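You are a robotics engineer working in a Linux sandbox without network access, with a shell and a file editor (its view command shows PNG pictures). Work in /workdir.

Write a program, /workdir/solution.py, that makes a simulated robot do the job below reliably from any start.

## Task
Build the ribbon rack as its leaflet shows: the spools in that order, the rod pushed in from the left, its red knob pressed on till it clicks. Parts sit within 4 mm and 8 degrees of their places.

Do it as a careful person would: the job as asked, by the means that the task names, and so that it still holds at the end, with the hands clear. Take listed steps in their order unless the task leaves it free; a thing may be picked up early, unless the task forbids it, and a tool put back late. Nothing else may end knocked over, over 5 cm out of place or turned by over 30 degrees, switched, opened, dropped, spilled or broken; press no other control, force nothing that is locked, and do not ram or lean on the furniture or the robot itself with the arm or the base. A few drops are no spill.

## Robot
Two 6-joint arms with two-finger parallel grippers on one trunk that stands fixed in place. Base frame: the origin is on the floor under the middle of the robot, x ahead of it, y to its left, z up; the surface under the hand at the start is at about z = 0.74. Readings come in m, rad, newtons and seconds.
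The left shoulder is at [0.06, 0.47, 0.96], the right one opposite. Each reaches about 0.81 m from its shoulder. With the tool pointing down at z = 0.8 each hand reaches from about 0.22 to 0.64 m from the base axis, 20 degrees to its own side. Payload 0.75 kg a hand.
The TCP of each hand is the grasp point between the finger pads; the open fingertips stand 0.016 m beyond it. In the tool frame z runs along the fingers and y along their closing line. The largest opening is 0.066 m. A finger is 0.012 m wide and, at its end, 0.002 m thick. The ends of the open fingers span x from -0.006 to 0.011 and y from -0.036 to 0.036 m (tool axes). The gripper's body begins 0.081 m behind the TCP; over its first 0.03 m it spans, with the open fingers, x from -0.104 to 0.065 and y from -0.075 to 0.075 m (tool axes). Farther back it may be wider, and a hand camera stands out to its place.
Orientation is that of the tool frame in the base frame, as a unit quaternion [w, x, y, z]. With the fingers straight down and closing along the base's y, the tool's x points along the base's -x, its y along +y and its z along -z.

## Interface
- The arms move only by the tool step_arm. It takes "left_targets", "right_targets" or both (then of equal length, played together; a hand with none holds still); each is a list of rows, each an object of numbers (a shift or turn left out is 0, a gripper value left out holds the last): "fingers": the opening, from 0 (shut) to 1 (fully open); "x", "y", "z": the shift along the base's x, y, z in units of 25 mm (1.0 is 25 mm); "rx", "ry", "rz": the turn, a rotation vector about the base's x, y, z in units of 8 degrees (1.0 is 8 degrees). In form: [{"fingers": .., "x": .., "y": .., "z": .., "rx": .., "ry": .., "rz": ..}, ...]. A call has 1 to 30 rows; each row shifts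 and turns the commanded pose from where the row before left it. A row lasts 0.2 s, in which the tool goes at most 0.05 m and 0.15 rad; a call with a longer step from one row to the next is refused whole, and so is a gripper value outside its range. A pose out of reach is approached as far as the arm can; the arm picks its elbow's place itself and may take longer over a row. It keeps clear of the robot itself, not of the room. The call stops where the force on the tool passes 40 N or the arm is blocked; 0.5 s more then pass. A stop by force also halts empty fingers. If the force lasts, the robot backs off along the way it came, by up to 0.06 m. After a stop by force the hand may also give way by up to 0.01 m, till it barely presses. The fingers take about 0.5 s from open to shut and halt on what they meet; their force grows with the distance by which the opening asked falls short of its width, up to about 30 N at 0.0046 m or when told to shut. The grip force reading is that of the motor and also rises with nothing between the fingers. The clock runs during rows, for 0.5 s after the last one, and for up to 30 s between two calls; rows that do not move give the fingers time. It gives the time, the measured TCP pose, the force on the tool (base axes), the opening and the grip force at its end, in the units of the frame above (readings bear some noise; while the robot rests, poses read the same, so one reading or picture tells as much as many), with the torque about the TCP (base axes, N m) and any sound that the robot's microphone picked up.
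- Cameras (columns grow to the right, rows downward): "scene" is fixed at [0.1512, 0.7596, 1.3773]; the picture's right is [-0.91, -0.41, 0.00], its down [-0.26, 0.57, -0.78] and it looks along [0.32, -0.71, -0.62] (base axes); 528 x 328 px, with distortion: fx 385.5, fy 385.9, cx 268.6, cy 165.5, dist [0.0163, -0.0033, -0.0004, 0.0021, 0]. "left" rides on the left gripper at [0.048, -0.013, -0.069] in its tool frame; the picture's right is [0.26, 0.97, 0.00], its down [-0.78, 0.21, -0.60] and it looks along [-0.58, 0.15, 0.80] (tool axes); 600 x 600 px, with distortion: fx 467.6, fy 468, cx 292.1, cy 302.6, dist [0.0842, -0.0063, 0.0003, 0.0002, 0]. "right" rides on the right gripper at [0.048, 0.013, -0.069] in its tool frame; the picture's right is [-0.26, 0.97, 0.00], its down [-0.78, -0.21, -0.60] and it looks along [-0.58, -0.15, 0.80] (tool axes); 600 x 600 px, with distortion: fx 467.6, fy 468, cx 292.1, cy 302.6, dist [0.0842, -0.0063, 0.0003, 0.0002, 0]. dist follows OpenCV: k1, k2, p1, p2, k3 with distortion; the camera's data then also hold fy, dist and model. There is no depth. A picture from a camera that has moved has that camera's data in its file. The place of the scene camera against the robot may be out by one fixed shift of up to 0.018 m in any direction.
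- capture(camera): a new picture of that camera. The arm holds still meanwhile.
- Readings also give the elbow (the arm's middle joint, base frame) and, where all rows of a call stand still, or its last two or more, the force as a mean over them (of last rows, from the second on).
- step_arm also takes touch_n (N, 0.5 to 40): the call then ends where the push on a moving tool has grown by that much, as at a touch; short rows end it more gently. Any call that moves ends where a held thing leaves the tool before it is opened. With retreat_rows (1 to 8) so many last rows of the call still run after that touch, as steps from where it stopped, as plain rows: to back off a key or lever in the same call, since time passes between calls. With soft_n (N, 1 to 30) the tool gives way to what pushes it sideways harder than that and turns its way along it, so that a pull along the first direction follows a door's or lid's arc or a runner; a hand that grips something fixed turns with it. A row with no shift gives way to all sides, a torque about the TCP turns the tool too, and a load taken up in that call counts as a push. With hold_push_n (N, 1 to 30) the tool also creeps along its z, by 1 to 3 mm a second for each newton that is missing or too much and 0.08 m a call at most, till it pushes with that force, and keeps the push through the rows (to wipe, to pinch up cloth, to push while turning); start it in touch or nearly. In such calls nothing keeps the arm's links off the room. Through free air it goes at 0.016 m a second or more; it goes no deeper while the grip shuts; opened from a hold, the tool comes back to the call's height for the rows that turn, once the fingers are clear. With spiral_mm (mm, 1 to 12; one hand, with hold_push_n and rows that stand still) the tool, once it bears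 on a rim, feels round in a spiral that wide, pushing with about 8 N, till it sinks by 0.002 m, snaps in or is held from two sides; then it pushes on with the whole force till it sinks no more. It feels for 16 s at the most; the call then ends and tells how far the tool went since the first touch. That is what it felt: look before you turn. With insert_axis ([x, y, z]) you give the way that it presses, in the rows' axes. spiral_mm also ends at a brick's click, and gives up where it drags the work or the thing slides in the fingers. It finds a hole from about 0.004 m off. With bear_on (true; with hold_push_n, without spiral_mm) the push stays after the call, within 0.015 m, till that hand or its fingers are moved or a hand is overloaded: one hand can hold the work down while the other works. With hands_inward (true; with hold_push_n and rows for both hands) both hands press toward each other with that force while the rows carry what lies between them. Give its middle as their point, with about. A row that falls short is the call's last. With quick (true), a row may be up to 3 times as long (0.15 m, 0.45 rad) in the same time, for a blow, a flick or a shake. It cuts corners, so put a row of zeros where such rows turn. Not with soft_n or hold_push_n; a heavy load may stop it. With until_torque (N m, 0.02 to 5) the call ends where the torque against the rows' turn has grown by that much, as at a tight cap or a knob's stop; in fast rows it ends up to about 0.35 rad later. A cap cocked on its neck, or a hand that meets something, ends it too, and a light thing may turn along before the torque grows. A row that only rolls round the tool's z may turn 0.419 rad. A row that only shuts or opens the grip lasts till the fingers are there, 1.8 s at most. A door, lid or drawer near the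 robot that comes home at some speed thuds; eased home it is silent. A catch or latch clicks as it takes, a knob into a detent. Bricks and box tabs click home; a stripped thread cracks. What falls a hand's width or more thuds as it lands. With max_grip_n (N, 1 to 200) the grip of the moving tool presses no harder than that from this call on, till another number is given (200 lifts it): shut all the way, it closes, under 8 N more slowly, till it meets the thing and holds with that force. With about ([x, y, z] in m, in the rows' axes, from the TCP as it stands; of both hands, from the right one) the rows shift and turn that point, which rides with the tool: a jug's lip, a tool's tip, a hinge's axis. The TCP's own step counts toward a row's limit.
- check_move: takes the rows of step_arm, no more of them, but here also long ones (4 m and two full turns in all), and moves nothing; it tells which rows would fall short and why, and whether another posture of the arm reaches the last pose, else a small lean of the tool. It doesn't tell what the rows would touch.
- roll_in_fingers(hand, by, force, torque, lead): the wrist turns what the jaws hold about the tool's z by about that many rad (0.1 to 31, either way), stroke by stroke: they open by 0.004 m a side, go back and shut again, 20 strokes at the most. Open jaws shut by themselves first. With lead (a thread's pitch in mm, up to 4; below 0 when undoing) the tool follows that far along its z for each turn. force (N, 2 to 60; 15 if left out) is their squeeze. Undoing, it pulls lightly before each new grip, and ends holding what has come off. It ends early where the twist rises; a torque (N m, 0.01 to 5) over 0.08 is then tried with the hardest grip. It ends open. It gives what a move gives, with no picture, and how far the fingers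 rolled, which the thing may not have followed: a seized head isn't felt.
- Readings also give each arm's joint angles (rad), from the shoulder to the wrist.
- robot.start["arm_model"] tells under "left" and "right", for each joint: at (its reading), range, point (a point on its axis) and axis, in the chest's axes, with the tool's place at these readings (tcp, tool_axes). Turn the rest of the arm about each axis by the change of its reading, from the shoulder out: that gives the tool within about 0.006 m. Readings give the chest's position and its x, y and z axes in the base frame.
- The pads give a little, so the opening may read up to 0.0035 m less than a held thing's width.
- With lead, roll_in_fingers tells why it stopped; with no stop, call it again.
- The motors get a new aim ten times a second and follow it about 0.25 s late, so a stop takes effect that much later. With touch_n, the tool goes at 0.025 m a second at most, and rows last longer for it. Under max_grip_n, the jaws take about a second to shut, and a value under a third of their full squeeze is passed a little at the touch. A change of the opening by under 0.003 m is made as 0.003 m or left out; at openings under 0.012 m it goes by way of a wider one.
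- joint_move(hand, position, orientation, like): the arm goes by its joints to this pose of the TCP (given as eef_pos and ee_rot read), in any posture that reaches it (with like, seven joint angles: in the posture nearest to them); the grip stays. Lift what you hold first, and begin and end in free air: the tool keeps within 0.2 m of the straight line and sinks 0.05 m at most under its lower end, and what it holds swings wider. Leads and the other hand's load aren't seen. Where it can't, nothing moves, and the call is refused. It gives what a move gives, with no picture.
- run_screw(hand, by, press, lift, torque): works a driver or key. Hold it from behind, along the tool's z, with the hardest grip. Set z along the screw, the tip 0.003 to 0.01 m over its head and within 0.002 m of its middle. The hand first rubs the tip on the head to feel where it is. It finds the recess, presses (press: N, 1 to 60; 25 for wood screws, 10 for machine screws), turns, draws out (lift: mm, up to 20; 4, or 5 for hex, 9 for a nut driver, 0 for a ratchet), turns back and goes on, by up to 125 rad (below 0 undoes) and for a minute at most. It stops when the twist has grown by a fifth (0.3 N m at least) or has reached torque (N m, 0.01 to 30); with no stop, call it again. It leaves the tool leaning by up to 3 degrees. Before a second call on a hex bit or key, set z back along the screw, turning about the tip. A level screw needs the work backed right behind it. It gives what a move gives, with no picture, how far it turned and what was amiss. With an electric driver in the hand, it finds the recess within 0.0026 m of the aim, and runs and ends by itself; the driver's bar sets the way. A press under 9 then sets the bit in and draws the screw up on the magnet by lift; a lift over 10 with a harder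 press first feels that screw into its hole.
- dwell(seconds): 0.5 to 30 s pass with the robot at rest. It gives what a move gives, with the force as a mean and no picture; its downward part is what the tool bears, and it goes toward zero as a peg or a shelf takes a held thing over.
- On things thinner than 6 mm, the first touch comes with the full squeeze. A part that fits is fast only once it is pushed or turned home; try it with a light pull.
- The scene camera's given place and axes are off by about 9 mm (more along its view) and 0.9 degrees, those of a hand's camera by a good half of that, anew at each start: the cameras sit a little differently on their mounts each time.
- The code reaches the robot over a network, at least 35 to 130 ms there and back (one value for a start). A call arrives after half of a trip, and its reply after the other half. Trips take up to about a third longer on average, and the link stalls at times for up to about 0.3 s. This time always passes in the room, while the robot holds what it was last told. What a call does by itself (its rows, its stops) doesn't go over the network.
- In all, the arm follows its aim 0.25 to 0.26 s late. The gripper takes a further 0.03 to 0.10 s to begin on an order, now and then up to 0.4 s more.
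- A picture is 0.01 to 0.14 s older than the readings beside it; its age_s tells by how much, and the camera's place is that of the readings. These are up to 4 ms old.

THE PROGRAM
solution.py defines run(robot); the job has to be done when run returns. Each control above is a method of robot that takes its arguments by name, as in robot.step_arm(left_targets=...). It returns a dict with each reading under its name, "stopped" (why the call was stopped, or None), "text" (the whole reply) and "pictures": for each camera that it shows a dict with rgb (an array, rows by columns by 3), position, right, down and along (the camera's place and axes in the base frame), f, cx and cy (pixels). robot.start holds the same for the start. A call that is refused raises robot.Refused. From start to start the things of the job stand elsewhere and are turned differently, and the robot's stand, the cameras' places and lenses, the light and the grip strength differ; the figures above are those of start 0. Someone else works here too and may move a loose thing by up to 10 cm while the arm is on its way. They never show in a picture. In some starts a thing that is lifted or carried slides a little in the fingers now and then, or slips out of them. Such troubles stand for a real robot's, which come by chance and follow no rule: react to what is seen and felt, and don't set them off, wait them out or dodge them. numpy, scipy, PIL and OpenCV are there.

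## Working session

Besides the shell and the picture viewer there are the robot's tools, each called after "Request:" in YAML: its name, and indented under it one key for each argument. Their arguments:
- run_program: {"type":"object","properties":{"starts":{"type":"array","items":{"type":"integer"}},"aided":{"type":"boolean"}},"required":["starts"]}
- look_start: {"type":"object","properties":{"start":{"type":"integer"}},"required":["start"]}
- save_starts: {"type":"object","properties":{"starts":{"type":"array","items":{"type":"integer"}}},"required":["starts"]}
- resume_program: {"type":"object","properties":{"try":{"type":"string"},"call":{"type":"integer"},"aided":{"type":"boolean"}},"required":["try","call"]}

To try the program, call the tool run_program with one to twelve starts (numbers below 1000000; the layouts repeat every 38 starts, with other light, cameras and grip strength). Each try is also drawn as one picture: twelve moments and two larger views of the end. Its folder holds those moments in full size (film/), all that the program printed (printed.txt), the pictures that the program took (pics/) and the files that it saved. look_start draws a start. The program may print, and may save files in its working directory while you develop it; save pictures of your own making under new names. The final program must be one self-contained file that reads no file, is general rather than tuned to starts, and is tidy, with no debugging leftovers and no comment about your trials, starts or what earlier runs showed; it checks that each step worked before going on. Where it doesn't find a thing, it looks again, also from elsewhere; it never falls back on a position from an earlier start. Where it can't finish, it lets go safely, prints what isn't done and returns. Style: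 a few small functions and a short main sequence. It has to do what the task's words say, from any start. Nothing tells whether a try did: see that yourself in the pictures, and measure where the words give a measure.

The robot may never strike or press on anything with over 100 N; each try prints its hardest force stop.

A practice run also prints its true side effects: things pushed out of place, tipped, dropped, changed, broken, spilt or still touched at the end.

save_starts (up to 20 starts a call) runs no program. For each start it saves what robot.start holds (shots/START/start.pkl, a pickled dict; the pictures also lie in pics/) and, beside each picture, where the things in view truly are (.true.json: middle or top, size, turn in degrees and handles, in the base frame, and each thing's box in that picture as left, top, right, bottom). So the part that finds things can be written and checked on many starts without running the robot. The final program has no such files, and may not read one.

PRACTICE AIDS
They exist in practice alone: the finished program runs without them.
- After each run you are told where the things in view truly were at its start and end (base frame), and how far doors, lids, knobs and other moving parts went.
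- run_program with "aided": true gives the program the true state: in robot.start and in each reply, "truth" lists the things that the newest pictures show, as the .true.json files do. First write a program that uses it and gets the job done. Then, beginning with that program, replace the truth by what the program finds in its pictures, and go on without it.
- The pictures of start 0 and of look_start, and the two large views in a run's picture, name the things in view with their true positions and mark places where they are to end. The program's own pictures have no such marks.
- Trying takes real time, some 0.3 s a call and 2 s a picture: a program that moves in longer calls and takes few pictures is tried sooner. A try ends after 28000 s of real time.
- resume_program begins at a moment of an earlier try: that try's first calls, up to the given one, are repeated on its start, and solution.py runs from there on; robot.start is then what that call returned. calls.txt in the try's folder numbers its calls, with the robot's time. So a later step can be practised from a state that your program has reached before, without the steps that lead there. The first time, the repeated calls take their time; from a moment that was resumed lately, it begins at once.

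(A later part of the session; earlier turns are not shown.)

```bash
cd /workdir; wc -l src/*.py; cat mk.sh; cat src/a_geometry.py src/b_kinds.py src/c_vision.py
```

```text
  208 src/a_geometry.py
   93 src/b_kinds.py
  202 src/c_vision.py
   67 src/d_belief.py
  230 src/e_arm.py
  305 src/f_bench.py
  122 src/g_plan.py
  251 src/h_act.py
   94 src/i_main.py
 1572 total
#!/bin/bash
# usage: mk.sh [extra main]  -> dev build
cd /workdir; cat src/*.py $1 tmp/dev.py > solution.py; python3 -m py_compile solution.py && wc -l solution.py
"""Builds the ribbon rack: end plates, measuring bar, spools, rod and knob.

The hand cameras find each part by its colour and outline. One Kalman filter holds the parts' poses
together with the errors of the arms' joints and camera mounts, so every picture also calibrates the
arm that took it. A part that no single hand can both fetch and fit is set down between the arms and
taken again. Lengths are in metres, but shapes and shifts are written in millimetres.
"""
from contextlib import suppress

import cv2
import numpy as np
from numpy.linalg import inv, norm
from scipy.linalg import block_diag
from scipy.spatial import ConvexHull
from scipy.spatial.transform import Rotation

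MM = 0.001
DEG = np.pi / 180
TABLE = 0.74
SIDES = ('left', 'right')


class Trouble(Exception):
    """A step did not work out."""


# ---------------------------------------------------------------- poses

def pose(position, rotation=np.eye(3)):
    T = np.zeros(np.broadcast_shapes(np.shape(position)[:-1], np.shape(rotation)[:-2]) + (4, 4))
    T[..., :3, :3], T[..., :3, 3], T[..., 3, 3] = rotation, position, 1
    return T


def shift(x=0, y=0, z=0):
    return pose(np.array([x, y, z]) * MM)


def spin(axis, angle):
    i = 'xyz'.index(axis)
    j, k = (i + 1) % 3, (i + 2) % 3
    R = np.zeros(np.shape(angle) + (3, 3))
    R[..., i, i] = 1
    R[..., j, j] = R[..., k, k] = np.cos(angle)
    R[..., k, j], R[..., j, k] = np.sin(angle), -np.sin(angle)
    return R


def turn(axis, degrees):
    return pose(np.zeros(3), spin(axis, np.asarray(degrees) * DEG))


def twist(step):
    return pose(step[..., :3], Rotation.from_rotvec(step[..., 3:]).as_matrix())


def between(A, B):
    """The shift and rotation vector that lead from A to B, in A's axes."""
    T = inv(A) @ B
    return np.r_[T[:3, 3], Rotation.from_matrix(T[:3, :3]).as_rotvec()]


def adjoint(T):
    R = T[:3, :3]
    return np.block([[R, np.cross(T[:3, 3], R.T).T], [np.zeros((3, 3)), R]])


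def carry(T, points):
    return points @ np.swapaxes(T[..., :3, :3], -1, -2) + T[..., None, :3, 3]


def unit(v):
    return v / (norm(v, axis=-1, keepdims=True) + 1e-12)


def dot(a, b):
    return np.sum(a * b, -1)


def doubt(T, frame, mm, degrees):
    """Covariance of pose T, from standard deviations along and about the axes of a frame."""
    A = adjoint(inv(T) @ frame) * np.r_[np.multiply(mm, [MM] * 3), np.multiply(degrees, [DEG] * 3)]
    return A @ A.T


# ---------------------------------------------------------------- shapes

class Shape:
    """Convex solids and printed loops, with sample points along their edges, but none below z = cut."""

    def __init__(self, solids, loops=(), gap=2.0, cut=-np.inf):
        self.solids = [np.array(corners, float) * MM for corners in solids]
        self.corners = np.concatenate(self.solids)
        self.planes, edges = [], []
        for corners in self.solids:
            hull = ConvexHull(corners)
            normals = hull.equations[:, :3]
            self.planes.append(np.unique(hull.equations.round(6), axis=0))
            edges += [(*corners[np.delete(hull.simplices[face], k)], normals[face], normals[other])
                      for (face, k), other in np.ndenumerate(hull.neighbors)
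                      if other > face and normals[face] @ normals[other] < 0.9999]
        for loop, normal in loops:
            loop = np.array(loop, float) * MM
            edges += [(a, b, normal, normal) for a, b in zip(loop, np.roll(loop, 1, 0))]
        samples = []
        for a, b, one, two in edges:
            count = max(1, round(norm(b - a) / (gap * MM)))
            samples += [(a + (b - a) * (i + 0.5) / count, unit(b - a), one, two) for i in range(count)]
        points, along, one, two = np.swapaxes(samples, 0, 1)
        bend = dot(one, two)[:, None]
        printed = bend[:, 0] > 0.99999
        seam = (self.holds(points + 2e-4 * (one - unit(two - bend * one)))
                | self.holds(points + 2e-4 * (two - unit(one - bend * two))))
        keep = (printed | ~seam) & (points[:, 2] > cut * MM)
        self.points, self.along, self.one, self.two, self.sharp = (
            x[keep] for x in (points, along, one, two, printed | (bend[:, 0] < 0.8)))

    def holds(self, points, grow=0):
        return np.any([(points @ p[:, :3].T + p[:, 3]).max(1) < grow for p in self.planes], 0)

    def hides(self, eye, points, grow=-1e-4):
        hidden = np.zeros(len(points), bool)
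        for planes in self.planes:
            a, b = (x @ planes[:, :3].T + planes[:, 3] - grow for x in (eye, points))
            cut = a / np.where(a == b, 1e-12, a - b)
            hidden |= np.where(b < a, cut, 0).max(1, initial=0) < np.where(b >= a, cut, 1).min(1, initial=1)
        return hidden

    def seen_from(self, eye):
        """Indices of the samples on visible edges, and which of them lie on an outline."""
        ray = unit(eye - self.points)
        a, b = dot(ray, self.one), dot(ray, self.two)
        index = np.flatnonzero((a * b < 0) | (self.sharp & (a > 0.05) & (b > 0.05)))
        index = index[~self.hides(eye, self.points[index])]
        return index, (a * b < 0)[index]


def prism(profile, axis, low, high):
    return [np.insert(np.array(p, float), 'xyz'.index(axis), h) for h in (low, high) for p in profile]


def box(xs, ys, zs):
    return [(x, y, z) for x in xs for y in ys for z in zs]


def arc(centre, radius, first, last, count):
    angles = np.linspace(first, last, count) * DEG
    return list(np.c_[np.cos(angles), np.sin(angles)] * radius + centre)


def lathe(profile, sides, centre=(0, 0)):
    """A solid about the y axis, from (y, radius) pairs; it has a flat at the bottom."""
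    half = 180 / sides
    return [(x, y, z) for y, radius in profile
            for x, z in arc(centre, radius / np.cos(half * DEG), half - 90, 270 - half, sides)]


def circle(y, radius):
    return lathe([(y, radius)], 20), (0, np.sign(y), 0)


def base_shape():
    rim = [p for k, corner in enumerate([(50, 100), (-50, 100), (-50, -100), (50, -100)])
           for p in arc(corner, 8, 90 * k, 90 * k + 90, 5)]
    solids = [prism(rim, 'z', 2, 20)] + [lathe([(-72, 4), (72, 4)], 16, (x, 25)) for x in (-4, 28)]
    for y in range(-72, 73, 36):
        a, b = max(y - 7.4, -77), min(y + 7.4, 77)
        solids.append(box((-11, 35), (a, b), (20, 39)) + box((-9, 33), (a + 3, b - 3), [44]))
    slots = [([(x, side * y, 20) for x, y in [(-10.6, 78.5), (33.4, 78.5), (33.4, 91.2), (-10.6, 91.2)]], (0, 0, 1))
             for side in (-1, 1)]
    return Shape(solids, slots, gap=3)


def plate_shape():
    body = [(28, -31), (-28, -31)] + arc((16.5, 11.4), 11.5, 0, 90, 6) + arc((-16.5, 11.4), 11.5, 90, 180, 6)
    tab = [(-21, -31), (21, -31), (21, -45), (19, -47), (-19, -47), (-21, -45)]
    arm = [box((a, b), (-5, 5), (-31, top)) for a, b, top in [(-46.7, -28, -9.5), (-58.3, -46.7, -19.3),
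                                                              (-65, -58.3, -9.5)]]
    return Shape([prism(p, 'y', -5, 5) for p in (body, tab)] + arm, [circle(y, 6.5) for y in (-5, 5)])


def bar_shape():
    feet = [box((-5, 5), ys, (-9, -5)) for ys in [(-100, -91), (-79, 79), (91, 100)]]
    return Shape([box((-5, 5), (-100, 100), (-5, 9))] + feet)


def spool_shape():
    flanges = [lathe([(s * 10, 26.5), (s * 9, 26.5)], 48) for s in (-1, 1)]
    return Shape(flanges + [lathe([(-9, 25.5), (9, 25.5)], 48)], [circle(y, 13) for y in (-10, 10)], gap=3)


def octagon(half):
    return lathe([(-half, 9.6), (2 - half, 11), (half - 2, 11), (half, 9.6)], 8)


def finger_shape(opening, top=-70):
    """The two tapered fingers in the tool's frame, from their tips back to z = top."""
    k = (16 - top) / 50
    finger = np.array(box((-0.5, 9.8), (0, 1.3), [16])
                      + box((-0.5 - 17 * k, 9.8 + 10 * k), (4.7 * k, 1.3 + 21.9 * k), [top]))
    return Shape([(finger + (0, opening / MM / 2 + 0.1, 0)) * (1, side, 1) for side in (-1, 1)], cut=top + 1)


def hand_shape():
    """What stands behind the fingers: their rail, the two camera mounts and the wrist."""
    return Shape([box((-35, 35), (-75, 75), (-65, -111)), box((-104, 0), (-25, 25), (-85, -111)),
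                  box((0, 70), (-32, 32), (-55, -111)), box((-35, 35), (-35, 35), (-111, -230))], gap=20)


# ---------------------------------------------------------------- the kit

PAD = shift(4.6, 0, 12)    # where the fingers bear on a part, in the tool's frame


def grips(closing, width, centre=(0, 0, 0), back=0, angles=range(0, 360, 5), lean=0, sides=(0, 180), final=True):
    """Tool poses in a part's frame that close along one of its axes.

    Angle 0 comes from above. Only a final grip may be used to fit the part into the rack.
    """
    frame = shift(*centre) @ turn('y', lean) @ {'x': turn('z', -90), 'y': np.eye(4), 'z': turn('x', 90)}[closing]
    return [(frame @ turn('z', side) @ turn('y', 180 - angle) @ shift(z=-back) @ inv(PAD), width * MM, final)
            for side in sides for angle in angles]


def leaning_grips(width, centres):
    """For long parts that lie so near the robot that an upright hand would not fit."""
    return [grip for centre in centres for lean in (-24, -12, 0, 12, 24)
            for grip in grips('x', width, centre, angles=(0, 10), lean=lean, final=False)]


class Kind:
    """What is known of a sort of part. Its axes are those of the rack: x ahead, y left, z up.

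    rests: how it can lie on the table, the upright way first
    keeps: for each axis, whether it must point as in the rack (1), may be reversed (2) or is free (0)
    entry: how far it is from its place when it first meets the rack, in mm
    tilt: the tool's best tilt for it, in degrees
    nest: the holder in which it stands at first
    fitters: the hands that may fit it
    clarity: how well a picture must bear it out for it to count as found; more where other things have its colour
    """

    def __init__(self, shape, rests, keeps=(1, 1, 1), holds=(), entry=(0, 0, 0), tilt=0, nest=None, fitters=SIDES,
                 clarity=0.3):
        self.shape, self.rests, self.keeps, self.entry, self.clarity = shape, rests, keeps, np.array(entry), clarity
        self.tilt, self.nest, self.fitters, self.length = tilt, nest, fitters, np.ptp(shape.corners, axis=0).max()
        if holds:
            self.grips, self.widths, self.final = map(np.array, zip(*holds))
            change = self.grips[None] @ inv(self.grips)[:, None]
            alike = (self.misturn(change) < 0.01) & (norm(change[..., :3, 3], axis=-1) < 1e-4)
            self.unlike = np.where(alike, 0, np.inf)

    def misturn(self, T):
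        """How far T turns the part, leaving out what its symmetry allows."""
        cosines = [(1 + 0 * T[..., i, i], T[..., i, i], abs(T[..., i, i]))[keep] for i, keep in enumerate(self.keeps)]
        return np.arccos(np.clip(np.min(cosines, 0), -1, 1))


def lying(height, axis='x', degrees=0):
    return shift(z=TABLE / MM + height) @ turn(axis, degrees)


TILTS = range(-25, 51, 5)
BASE = Kind(base_shape(), [lying(0)], clarity=0.55)
PLATE = Kind(plate_shape(), [lying(47), lying(5, 'x', 90), lying(5, 'x', -90)],
             holds=grips('y', 10, (-14, 0, 2)) + grips('x', 56, (0, 0, 4), back=4, final=False),
             entry=(0, 0, 16), tilt=10, nest=Shape([box((-40, 40), (-23, 23), (-51, -31))]), clarity=0.7)
BAR = Kind(bar_shape(), [lying(9), lying(5, 'y', 90), lying(5, 'y', -90)], (0, 2, 1),
           grips('x', 10, (0, 0, -1), angles=TILTS) + leaning_grips(10, [(0, y, 3) for y in (-55, 0, 55)]),
           entry=(0, 0, 14.5), tilt=15)
SPOOL = Kind(spool_shape(), [lying(26.5), lying(10, 'x', 90)], (0, 2, 0),
             grips('y', 20, back=14) + grips('x', 51, final=False),
             entry=(0, 0, 19.5), tilt=10, nest=Shape([box((-25, 25), (-19, 19), (-31, -9))]))
ROD = Kind(Shape([octagon(9), lathe([(-9, 3.6), (-198.5, 3.6), (-201, 1.8)], 12)]), [lying(11, 'x', 2)], (0, 1, 0),
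           grips('x', 22, angles=range(15, 46, 5), sides=[0]) + leaning_grips(22, [(0, 0, 2)])
           + leaning_grips(7.2, [(0, y, 1.5) for y in (-60, -110)]),
           entry=(0, 192, 0), tilt=25, fitters=['left'])
KNOB = Kind(Shape([octagon(10)], gap=1), [lying(11), lying(10, 'x', 90), lying(10, 'x', -90)], (0, 1, 0),
            grips('x', 22, angles=range(15, 51, 5), sides=[180]) + leaning_grips(22, [(0, 0, 2)])
            + grips('x', 22, final=False),
            entry=(0, -10, 0), tilt=25, fitters=['right'])

# The leaflet's steps: name, kind, colour and place in the base's frame.
STEPS = [('left end plate', PLATE, 'white', shift(12, 85, 51)),
         ('right end plate', PLATE, 'white', shift(12, -85, 51)),
         ('measuring bar', BAR, 'brown', shift(-40, 0, 36.2)),
         ('pink spool', SPOOL, 'pink', shift(12, 54, 51)),
         ('yellow spool', SPOOL, 'yellow', shift(12, 18, 51)),
         ('teal spool', SPOOL, 'teal', shift(12, -18, 51)),
         ('purple spool', SPOOL, 'purple', shift(12, -54, 51)),
         ('rod', ROD, 'brown', shift(12, 99, 51)),
         ('knob', KNOB, 'red', shift(12, -102, 51))]

# Mean and spread of log(red / green), log(green / blue) and log brightness, relative to the table top.
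COLOURS = {'table': (0, 0, -0.1, 0.04, 0.05, 0.35), 'wood': (0.11, 0.11, -0.3, 0.04, 0.07, 0.3),
           'brown': (0.17, 0.02, -0.7, 0.07, 0.1, 0.25), 'white': (-0.09, -0.18, 0, 0.04, 0.06, 0.4),
           'black': (-0.08, -0.2, -1.1, 0.08, 0.08, 0.25), 'blue': (-0.28, -0.3, -0.15, 0.07, 0.07, 0.4),
           'teal': (-0.8, -0.23, -0.5, 0.2, 0.08, 0.4), 'purple': (0.2, -0.72, -0.5, 0.1, 0.16, 0.4),
           'pink': (0.34, -0.36, -0.15, 0.1, 0.09, 0.35), 'yellow': (0.07, 0.75, -0.3, 0.07, 0.25, 0.4),
           'red': (0.78, -0.17, -0.65, 0.18, 0.1, 0.35)}



# ---------------------------------------------------------------- pictures

CELL = 0.0025
GRID = np.dstack(np.meshgrid(np.arange(0.15, 0.72, CELL), np.arange(-0.55, 0.65, CELL), indexing='ij'))


def sample(image, pixels):
    values = cv2.remap(np.float32(image), np.float32(pixels).reshape(len(pixels), -1, 2), None, cv2.INTER_LINEAR)
    return values.reshape(pixels.shape[:-1] + image.shape[2:])


def classify(rgb, log):
    """The index in COLOURS of each pixel; the table top serves as the reference for light and colour cast."""
    tint = np.dstack([log[..., 0] - log[..., 1], log[..., 1] - log[..., 2], log.mean(2)])
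    usual = np.array([0.16, 0.33, 5.0])
    table = (abs(tint - usual) < (0.09, 0.11, 0.6)).all(2) & (rgb[..., 0] < 250)
    tint -= np.median(np.r_[tint[table], [usual] * 1000], 0)
    clipped = (rgb > 250) & (True, True, False)
    costs = []
    for colour in np.float32(list(COLOURS.values())):
        off = (tint - colour[:3]) / colour[3:]
        off[clipped & (off < 0)] = 0
        costs.append(np.einsum('ijk,ijk->ij', off, off) + 2 * np.log(colour[3:].prod()))
    return np.argmin(costs, 0)


class View:
    """A hand camera's picture, undistorted and with its pixels sorted by colour."""

    def __init__(self, picture):
        self.focus = np.array([picture['f'], picture.get('fy', picture['f'])])
        self.centre = np.array([picture['cx'], picture['cy']])
        lens = np.r_[np.c_[np.diag(self.focus), self.centre], [(0, 0, 1)]], np.array(picture.get('dist', [0.0] * 5))
        self.rgb = cv2.undistort(picture['rgb'], *lens)
        filled = cv2.undistort(np.ones(self.rgb.shape[:2], np.float32), *lens)
        self.valid = cv2.erode(filled, np.ones((7, 7)), borderValue=0) > 0.99
        self.log = np.log(cv2.GaussianBlur(np.float32(self.rgb), (0, 0), 0.8) + 12)
        self.classes = classify(self.rgb, self.log)

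    def pixels(self, points):
        return points[..., :2] / np.maximum(points[..., 2:], 1e-3) * self.focus + self.centre

    def rays(self, pixels):
        return np.c_[(pixels - self.centre) / self.focus, np.ones(len(pixels))]

    def shows(self, colour):
        return self.valid & (self.classes == list(COLOURS).index(colour))

    def mask(self, colour):
        """1 where the colour shows, -1 where another does, 0 on fingers, in deep shade, on gloss and outside."""
        unclear = ~self.valid | self.shows('black') | self.shows('white') & (colour == 'brown')
        return np.float32(np.where(self.shows(colour), 1, unclear - 1.0))

    def from_above(self, image, camera, z):
        """An image of this view, laid on the GRID at height z."""
        return sample(image, self.pixels(carry(inv(camera), np.insert(GRID, 2, z, 2))))

    def table_top(self, camera):
        """The cells of the GRID that lie within the table's edges, as far as this view shows them."""
        bare = cv2.erode(self.from_above(self.shows('table'), camera, TABLE), np.ones((5, 5))) > 0.5
        return paint(np.zeros(bare.shape), [np.argwhere(bare)[:, ::-1]]) > 0 if bare.any() else bare


def paint(image, outlines, value=1):
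    for points in outlines:
        cv2.fillConvexPoly(image, cv2.convexHull(np.int32(np.clip(points, -9000, 9000) * 16)), value, shift=4)
    return image


class Edges:
    """The visible edge samples of a shape whose pose in the camera's frame is T."""

    def __init__(self, view, shape, T, screens):
        eye = inv(T)[:3, 3]
        index, outline = shape.seen_from(eye)
        points = carry(T, shape.points[index])
        keep = (points[:, 2] > 0.02) & (sample(view.valid, view.pixels(points)) > 0.99)
        for screen, S in screens:
            keep[keep] = ~screen.hides(inv(S)[:3, 3], carry(inv(S), points[keep]), grow=1.2 * MM)
        self.view, self.share, self.count = view, keep.mean(), keep.sum()
        index, points, self.outline = index[keep], points[keep], outline[keep]
        self.pixels = view.pixels(points)
        self.along, outward = (view.pixels(points + 1e-4 * way[index] @ T[:3, :3].T) - self.pixels
                               for way in (shape.along, shape.one + shape.two))
        self.along = unit(self.along)
        self.across = self.along[:, ::-1] * (1, -1)
        self.across[dot(self.across, outward) < 0] *= -1
        self.rim = self.outline & ~shape.hides(eye, carry(inv(T), view.rays(self.pixels + 3 * self.across)))
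        self.zoom = np.maximum(1, 0.14 / points[:, 2])
        scaled = self.across * view.focus / points[:, 2:]
        pull = np.c_[scaled, -dot(scaled, points[:, :2]) / points[:, 2]] @ T[:3, :3]
        self.slopes = np.c_[pull, np.cross(shape.points[index], pull), self.outline]

    def profile(self, image, steps, aside=0):
        return sample(image, (self.pixels + aside * self.along)[:, None] + steps[..., None] * self.across[:, None])

    def by_colour(self, mask, reach):
        """Offsets in pixels to the nearest border of the mask, and their weights."""
        steps = np.linspace(-3, 3, 49)
        width = min(6, max(2, round(40 / reach)))
        sums = np.pad(self.profile(mask, steps * reach), [(0, 0), (width + 1, width)], 'edge').cumsum(1) / width
        inside = sums[:, width:-width - 1] - sums[:, :-2 * width - 1]
        outside = sums[:, 2 * width + 1:] - sums[:, width + 1:-width]
        border = np.minimum(inside, -outside)
        best = ((border + 0.3 * (inside - outside)) * np.exp(-steps ** 2 / 8)).argmax(1)
        return steps[best] * reach, np.clip(border[np.arange(self.count), best] * 1.5 - 0.2, 0, 1) * self.rim

    def by_contrast(self, reach):
        """Offsets in pixels to the nearest clear step in brightness or hue, and their weights."""
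        grid = np.linspace(-3, 3, 25)
        steps = grid * reach * self.zoom[:, None]
        step = sum(side * self.profile(self.view.log, steps + side, aside)
                   for side in (-1, 1) for aside in (-1.5, 0, 1.5)) / 3
        strength = np.sqrt(dot(step, step) + 24 * step.var(-1))
        before, here, after = strength[:, :-2], strength[:, 1:-1], strength[:, 2:]
        peaks = (here > before) & (here >= after)
        best = (peaks * np.minimum(here, 0.6 * here ** 0.5) * np.exp(-grid[1:-1] ** 2 / 4.5)).argmax(1)
        before, here, after, peak, offset = (x[np.arange(self.count), best]
                                             for x in (before, here, after, peaks, steps[:, 1:]))
        offset += np.clip((after - before) / np.maximum(2 * here - before - after, 1e-6), -1, 1) * reach * self.zoom / 8
        return offset, np.clip((here - 0.06) / 0.2, 0, 1) * peak


class Fit:
    """A shape's pose in a view, refined from a guess with a given covariance.

    outline tells how much of the visible outline the picture bears out in the right colour, detail how much of
    all visible edges, apart how much of the outline stands against another colour, and share how much of the
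    shape is in view. match sums it up; gloss at a grazing angle hides the colour, but not the edges.
    """

    def __init__(self, view, shape, colour, guess, spread, screens=()):
        self.pose = guess
        self.match = self.outline = self.detail = self.apart = self.share = self.surprise = 0
        mask, prior = view.mask(colour), inv(block_diag(spread, 0.6 ** 2))
        start = None
        for reach in (30, 30, 22, 15, 15, 10, 7, 5, 3, 2, 1.5, 1, 1):
            if start is not None and reach > start:
                continue
            edges = Edges(view, shape, self.pose, screens)
            if edges.rim.sum() < 12:
                return
            if start is None:
                start = max(3, 2 * np.sqrt(dot(edges.slopes[:, :6] @ spread, edges.slopes[:, :6]).mean()))
                if reach > start:
                    continue
            offsets, weights = edges.by_colour(mask, reach) if reach > 3 else edges.by_contrast(reach)
            scale = reach * (1 if reach > 3 else edges.zoom)
            gone, step = np.r_[between(guess, self.pose), 0], np.zeros(7)
            for slack in (1.5, 0.6, 0.6, 0.6):
                weight = weights / (1 + ((offsets - edges.slopes @ step) / (slack * scale)) ** 2) / (2 * scale) ** 2
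                covariance = inv(edges.slopes.T * weight @ edges.slopes + prior)
                step = covariance @ (edges.slopes.T * weight @ offsets - prior @ gone)
            self.pose = self.pose @ twist(step[:6])
        on_edge = (abs(offsets - edges.slopes @ step) < 1.3 * scale) & (weights > 0.1)
        inside = edges.profile(mask, np.array([-4.0, -3.0])).max(1)[edges.rim]
        self.outline = (on_edge[edges.rim] & (inside >= 0)).mean() * min(1, 3 * (inside > 0).mean())
        self.detail, self.share = on_edge.mean(), edges.share
        area = mask[paint(np.zeros_like(mask), [view.pixels(carry(self.pose, solid)) for solid in shape.solids]) > 0]
        self.match = max(self.outline, (self.detail - 0.2) * ((area > 0).sum() > (area < 0).sum() / 3))
        self.apart = (edges.profile(mask, np.array([4.0]))[edges.rim] <= 0).mean()
        self.spread = covariance[:6, :6]

    def merit(self):
        return (self.match + self.detail) / 2 - self.surprise / 100


def candidates(view, camera, part, riders, rest, area):
    """Poses on the table at which a part and those that ride on it fill a patch of their colours, the best first."""
    kind, eye, level = part.kind, camera[:3, 3], rest[2, 3]
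    solids = kind.shape.solids + [carry(rider.local, solid) for rider in riders for solid in rider.kind.shape.solids]
    half, tile = int(1.2 * norm(kind.shape.corners, axis=1).max() / CELL) + 12, 40
    above = view.from_above(np.max([view.mask(one.colour) for one in [part] + riders], 0), camera, level)
    around = 36 + int(np.ptp(kind.shape.corners, axis=0)[:2].min() / CELL)
    ground = view.shows('table') | view.shows('blue') & (part.fell is not None)
    on_table = cv2.blur(view.from_above(ground, camera, level), (around, around)) > 0.1
    on_table &= area & view.table_top(camera) & (GRID[..., 0] < 0.635)
    padded, found = np.pad(above, half), []
    for corner in np.mgrid[:above.shape[0]:tile, :above.shape[1]:tile].reshape(2, -1).T:
        cells = np.s_[corner[0]:corner[0] + tile, corner[1]:corner[1] + tile]
        if (on_table[cells] & (above[cells] > 0)).sum() < 12:
            continue
        centre = GRID[0, 0] + (corner + tile / 2) * CELL
        for yaw in range(0, 360, 4 if half > 55 else 15):
            T = pose(np.r_[centre, 0]) @ turn('z', yaw) @ rest
            rays = [carry(T, solid) - eye for solid in solids]
            shadows = [((p * (level - eye[2]) / p[:, 2:] + eye)[:, :2] - centre)[:, ::-1] / CELL + half for p in rays]
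            inside = paint(np.zeros((2 * half + 1,) * 2, np.float32), shadows)
            ring = cv2.dilate(inside, np.ones((7, 7))) - inside
            patch = padded[corner[0]:, corner[1]:][:tile + 2 * half, :tile + 2 * half]
            scores = cv2.matchTemplate(patch, inside / inside.sum() - ring / max(1, ring.sum()), cv2.TM_CCORR)
            scores *= on_table[cells]
            T[:2, 3] = GRID[cells].reshape(-1, 2)[scores.argmax()]
            if scores.max() > 0.8:
                found.append((scores.max(), T))
    distinct = []
    for _, T in sorted(found, key=lambda item: -item[0]):
        if all(norm((T - other)[:3, 3]) > 0.03 or kind.misturn(inv(T) @ other) > 40 * DEG for other in distinct):
            distinct.append(T)
    return distinct[:8]
```

```bash
cd /workdir; cat src/d_belief.py src/e_arm.py
```

```text
# ---------------------------------------------------------------- what is believed

class Belief:
    """An error-state Kalman filter over frames, each with six unknowns."""

    def __init__(self, count):
        self.frames, self.spread = [], np.zeros((6 * count, 6 * count))

    def enrol(self, frame):
        self.frames.append(frame)
        return slice(6 * len(self.frames) - 6, 6 * len(self.frames))

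    def update(self, slopes, prior, step, posterior):
        """Takes in that a pose with these slopes and this prior was found a step away."""
        gain = self.spread @ slopes.T @ inv(prior)
        self.spread -= gain @ (prior - posterior) @ gain.T
        self.spread = (self.spread + self.spread.T) / 2
        for frame in self.frames:
            frame.correct(gain[frame.block] @ step)


class Frame:
    """An uncertain pose that rides on a parent frame, or lies in the room if it has none."""

    def __init__(self, belief, parent=None, local=None):
        self.belief, self.block, self.parent, self.local = belief, belief.enrol(self), parent, local

    def correct(self, step):
        if self.local is not None:
            self.local = self.local @ twist(step)

    @property
    def pose(self):
        return self.parent.pose @ self.local if self.parent else self.local

    def slopes(self):
        """How the pose changes, in its own axes, with the filter's unknowns."""
        own = np.eye(len(self.belief.spread))[self.block]
        return own + adjoint(inv(self.local)) @ self.parent.slopes() if self.parent else own

    def seen_by(self, other):
        if other is None:
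            return self.pose, self.slopes()
        T = inv(other.pose) @ self.pose
        return T, self.slopes() - adjoint(inv(T)) @ other.slopes()

    def loosen(self, spread):
        self.belief.spread[self.block, self.block] += spread

    def reset(self, parent, local, spread):
        self.parent, self.local = parent, local
        self.belief.spread[self.block] = self.belief.spread[:, self.block] = 0
        self.loosen(spread)

    def attach(self, parent):
        change = np.eye(len(self.belief.spread))
        self.local, change[self.block] = self.seen_by(parent)
        self.parent, self.belief.spread = parent, change @ self.belief.spread @ change.T

    def tie(self, other, T, spread):
        """Takes in that this frame lies at T in another one, to within a covariance."""
        now, slopes = self.seen_by(other)
        prior = slopes @ self.belief.spread @ slopes.T + 1e-12 * np.eye(6)
        gain = prior @ inv(prior + spread)
        self.belief.update(slopes, prior, gain @ between(now, T), prior - gain @ prior)


# ---------------------------------------------------------------- arms

UPPER_ARM, FOREARM, HAND, BEND = 0.3059, 0.3, 0.1997, 0.1958
SPAN = 0.595             # the farthest that the wrist is sent from the shoulder
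STIFFNESS = np.array([80, 200, 200, 55, 60, 15])    # of the joints, in N m / rad
WIDEST = 0.066
HAND_SHAPE = hand_shape()
CLEAR = TABLE + 0.105    # all things on the table are lower than this


def upright(x, y, z, yaw=0, tilt=0):
    """A tool pose with the fingers down; a tilt swings their tips away from the camera."""
    return pose(np.stack(np.broadcast_arrays(x, y, z), -1)) @ turn('z', yaw) @ turn('y', 180 - np.asarray(tilt))


def camera_pose(picture):
    axes = Rotation.from_matrix(np.c_[picture['right'], picture['down'], picture['along']])
    return pose(np.array(picture['position']), axes.as_matrix())


def eased(rows):
    """Shares of the way after each row, starting and ending gently."""
    count = int(np.ceil(rows + min(3, 3 * np.sqrt(rows))))
    middles = np.arange(max(1, count)) + 0.5
    speeds = np.minimum(1, np.minimum(middles, middles[::-1]) / 3)
    return np.cumsum(speeds) / speeds.sum()


class Arm(Frame):
    """The true pose of a hand. Its unknowns are the errors of the joint readings."""

    def __init__(self, robot, belief, side):
        super().__init__(belief)
        self.robot, self.side, self.sign = robot, side, 1 if side == 'left' else -1
        self.shoulder = np.array([0.06, 0.47 * self.sign, 0.96])
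        self.errors, self.sense = np.zeros(6), np.zeros(6)
        self.load, self.hold, self.parked, self.gauged, self.heard = None, None, False, False, ''
        self.angles = self.inverse(self.reading(robot.start))
        self.aim, self.opening = self.angles + self.lag(self.angles), robot.start[side + '_opening']
        self.mount = inv(self.forward(self.angles)[0]) @ camera_pose(robot.start['pictures'][side])
        self.camera = Frame(belief, self, self.mount)
        self.loosen(np.diag(np.array([1.5, 1.5, 1.5, 3, 2.5, 2]) * DEG) ** 2)
        self.camera.loosen(doubt(self.mount, self.mount, 5, 0.5))

    def forward(self, angles):
        """The tool's pose at these joint angles, and its slopes in the tool's axes."""
        waist = spin('z', angles[0])
        forearm = waist @ spin('y', angles[1] + angles[2])
        rolled = forearm @ spin('z', angles[3])
        tool = rolled @ spin('y', angles[4]) @ spin('z', angles[5])
        elbow = self.shoulder + UPPER_ARM * (waist @ spin('y', angles[1] + BEND))[:, 2]
        wrist = elbow + FOREARM * forearm[:, 2]
        tip = wrist + HAND * tool[:, 2]
        axes = np.array([waist[:, 2], waist[:, 1], waist[:, 1], forearm[:, 2], rolled[:, 1], tool[:, 2]])
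        levers = tip - [self.shoulder, self.shoulder, elbow, wrist, wrist, wrist]
        return pose(tip, tool), np.c_[np.cross(axes, levers) @ tool, axes @ tool].T

    def wrist(self, T):
        return T[..., :3, 3] - HAND * T[..., :3, 2] - self.shoulder

    def inverse(self, T, span=UPPER_ARM + FOREARM):
        x, y, z = np.moveaxis(self.wrist(T), -1, 0)
        square = np.minimum(x * x + y * y + z * z, span ** 2)
        elbow = np.arccos(np.clip((square - UPPER_ARM ** 2 - FOREARM ** 2) / (2 * UPPER_ARM * FOREARM), -1, 1))
        waist = np.arctan2(y, x)
        upper = np.arctan2(np.hypot(x, y), z) - np.arctan2(FOREARM * np.sin(elbow), UPPER_ARM + FOREARM * np.cos(elbow))
        R = spin('y', -upper - elbow) @ spin('z', -waist) @ T[..., :3, :3]
        return np.stack([waist, upper - BEND, elbow + BEND, np.arctan2(R[..., 1, 2], R[..., 0, 2]),
                         np.arccos(np.clip(R[..., 2, 2], -1, 1)), np.arctan2(R[..., 2, 1], -R[..., 2, 0])], -1)

    def joints(self, T):
        """The joints' readings at which the tool truly is at T."""
        return self.inverse(T, SPAN) - self.errors

    def strain(self, T):
        """How awkward tool poses are for this arm; infinite where it cannot take them."""
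        angles, span = np.abs(self.inverse(T) - self.errors), norm(self.wrist(T), axis=-1)
        able = ((span < 0.59) & (span > 0.16) & (angles[..., 3] < 2) & (angles[..., 5] < 2.9)
                & (angles[..., 4] > 0.3) & (angles[..., 4] < 2.1))
        return np.where(able, (np.maximum(0, span - 0.56) / 0.025) ** 2 + (angles[..., 5] / 2.9) ** 6
                        + (np.maximum(0, 0.6 - angles[..., 4]) / 0.25) ** 2, np.inf)

    @property
    def pose(self):
        return self.forward(self.angles + self.errors)[0]

    def slopes(self):
        return self.forward(self.angles + self.errors)[1] @ super().slopes()

    def correct(self, step):
        self.errors += step

    def reading(self, reply):
        rotation = Rotation.from_quat(np.roll(reply[self.side + '_ee_rot'], -1)).as_matrix()
        return pose(np.array(reply[self.side + '_eef_pos']), rotation)

    def note(self, T):
        """Takes in a reading of the tool's pose. The joints' errors drift as the arm moves."""
        angles = self.inverse(T)
        self.loosen(np.eye(6) * 4e-6 * norm(angles - self.angles))
        self.angles = angles

    def look(self):
        picture = self.robot.capture(camera=self.side)['pictures'][self.side]
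        self.note(camera_pose(picture) @ inv(self.mount))
        return View(picture)

    def lag(self, angles):
        """How far the joints stay behind their aim, by sag and by friction against their last movement."""
        lever = norm(self.wrist(self.forward(angles)[0])[:2])
        return (np.array([0, -46 * lever, -7, 0, 0, 0]) + self.sense * (3.6, 22 * lever, 4, 2, 1.5, 4.7)) / 1000

    def rows(self, path):
        """The rows that lead the joints through a list of angles, allowing for their lag."""
        rows, turned = [], self.angles.copy()
        for angles in path:
            moves = abs(angles - turned) > 0.0015
            self.sense[moves], turned[moves] = np.sign(angles - turned)[moves], angles[moves]
            before, self.aim = self.forward(self.aim)[0], angles + self.lag(angles)
            after = self.forward(self.aim)[0]
            rotation = Rotation.from_matrix(after[:3, :3] @ before[:3, :3].T).as_rotvec()
            steps = np.r_[(after - before)[:3, 3] / 0.025, rotation / (8 * DEG)]
            count = int(max(norm(steps[:3]) / 1.9, norm(steps[3:]) / 1.03)) + 1
            rows += [dict(zip(('x', 'y', 'z', 'rx', 'ry', 'rz'), (steps / count).tolist())) for _ in range(count)]
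        return rows

    def take_in(self, reply, touching):
        """Notes where a move ended. In touch the joints trail their aim by more than the lag, so the aim is kept."""
        self.note(self.reading(reply))
        self.opening, self.heard = reply[self.side + '_opening'], self.heard + str(reply.get('heard') or '')
        if reply['stopped'] or not touching:
            self.aim = self.angles + self.lag(self.angles)

    def send(self, rows, touching=False, opening=None):
        if opening is not None:
            rows[0]['fingers'] = min(1.0, float(opening / WIDEST))
        for first in range(0, len(rows), 30):
            reply = self.robot.step_arm(**{self.side + '_targets': rows[first:first + 30]})
            self.take_in(reply, touching or first + 30 < len(rows))
            if reply['stopped']:
                raise Trouble(f'the {self.side} arm stopped: {reply["stopped"]}')

    def line(self, T, speed):
        """Joint angles along a straight way to T, at a speed in mm a row."""
        start, step = self.pose, between(self.pose, T)
        shares = eased(max(norm(step[:3]) / (speed * MM), norm(step[3:]) / 0.08))
        return self.joints(start @ twist(shares[:, None] * step))

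    def curve(self, start, T):
        """Joint angles along the joints' direct way from some angles to T."""
        change = self.joints(T) - start
        poses = [self.forward(start + share * change)[0] for share in np.linspace(0, 1, 11)]
        rows = 10 * max(max(norm(step[:3]) / 0.034, norm(step[3:]) / 0.115) for step in map(between, poses, poses[1:]))
        return start + eased(rows)[:, None] * change

    def glide(self, T, speed=15, touching=False, opening=None):
        self.send(self.rows(self.line(T, speed)), touching, opening)

    def feed(self, T, side, rim=0, tip=np.eye(4)):
        """Brings the tool to T from one side, in short steps that trim out what the joints' friction leaves over.

        A tip that rides on the tool is kept in line till it is past a rim, so many mm short of its goal; from
        there on the hole guides it. The feed ends early where the tool is held up.
        """
        trim, gaps, wanted = np.zeros(3), [], None
        while len(gaps) < 36:
            miss = ((self.pose - T) @ tip)[:3, 3] / MM
            gap = miss @ side
            gaps.append(gap)
            astray, guided, behind = miss - gap * side, gap < rim - 3, 0 if wanted is None else gap - wanted
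            stalled = len(gaps) > 4 and gaps[-4] - gap < 0.7 and not 0 < rim < gap - 4
            if gap < 1 or stalled and (gap < 2.5 or trim @ side < -4.5):
                break
            trim = np.clip(trim - 0.5 * (behind * side + astray * (not guided)), -6, 6)
            in_line = norm(astray) < 0.8 + 0.03 * len(gaps)
            wanted = max(gap - (5 if guided else 3 if in_line else 2), rim if gap > rim - 1 and not in_line else 0)
            self.send(self.rows([self.joints(shift(*trim + wanted * side) @ T)]), touching=True)
            print('   feed', miss.round(1))

    def give(self, force):
        """How far the joints' aim must lie beyond them for the tool to press with a force."""
        T, slopes = self.forward(self.angles)
        return force @ T[:3, :3] @ slopes[:3] / STIFFNESS

    def raised(self, T):
        """T, lifted so that the hand and its load clear all things on the table, even if the load sags."""
        load = carry(self.load.local, self.load.kind.shape.corners) if self.load else np.zeros((0, 3))
        points = carry(T, np.r_[load, [(0, 0, 0.02)]])
        lowest = (points[:, 2] - 0.25 * norm(points[:, :2] - T[:2, 3], axis=1)).min()
        return shift(z=max(0, CLEAR - lowest) / MM) @ T

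    def travel(self, T):
        """Goes up, across and down to T; empty fingers open on the way."""
        path, above = list(self.line(self.raised(self.pose), 25)), self.raised(T)
        path += list(self.curve(path[-1], above))
        path += list(self.curve(path[-1], T))
        self.parked = False
        self.send(self.rows(path), opening=None if self.load else WIDEST)

    def vantage(self, point, distance, heading=0, tilt=-15, either_way=False, shun=None):
        """A pose from which the camera sees a point, as near to a given heading and tilt as the arm allows.

        It keeps its distance from a hand whose pose is given as shun.
        """
        yaws, tilts, farther = np.meshgrid(np.arange(-135, 136, 15), np.arange(-20, 31, 5), [1, 1.15, 1.3, 1.5])
        poses = upright(0, 0, 0, yaws, tilts)
        ray = distance * farther[..., None, None] * (0, -0.08, 1)
        poses[..., :3, 3] = point - carry(poses @ self.camera.local, ray)[..., 0, :]
        poses[..., 2, 3] = np.maximum(poses[..., 2, 3], CLEAR + 0.02)
        astray = (yaws - heading + 90) % 180 - 90 if either_way else yaws - heading
        cost = self.strain(poses) + (astray / 25) ** 2 + ((tilts - tilt) / 20) ** 2 + 20 * (farther - 1)
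        cost[poses[..., 0, 3] < 0.21] = np.inf
        if shun is not None:
            apart = norm(((poses - shun) @ shift(z=-95))[..., :3, 3], axis=-1)
            cost += (np.maximum(0, 0.235 - apart) / 0.012) ** 2
        if cost.min() == np.inf:
            raise Trouble(f'the {self.side} hand cannot look at {point.round(2)}')
        return self.raised(poses.reshape(-1, 4, 4)[cost.argmin()])

    def park(self, aside=0.46):
        self.travel(upright(0.31, aside * self.sign, 0.99))
        self.parked = True

    def fingers(self):
        return finger_shape(self.opening)

    def grip(self, opening):
        self.send([{}], True, opening)
```

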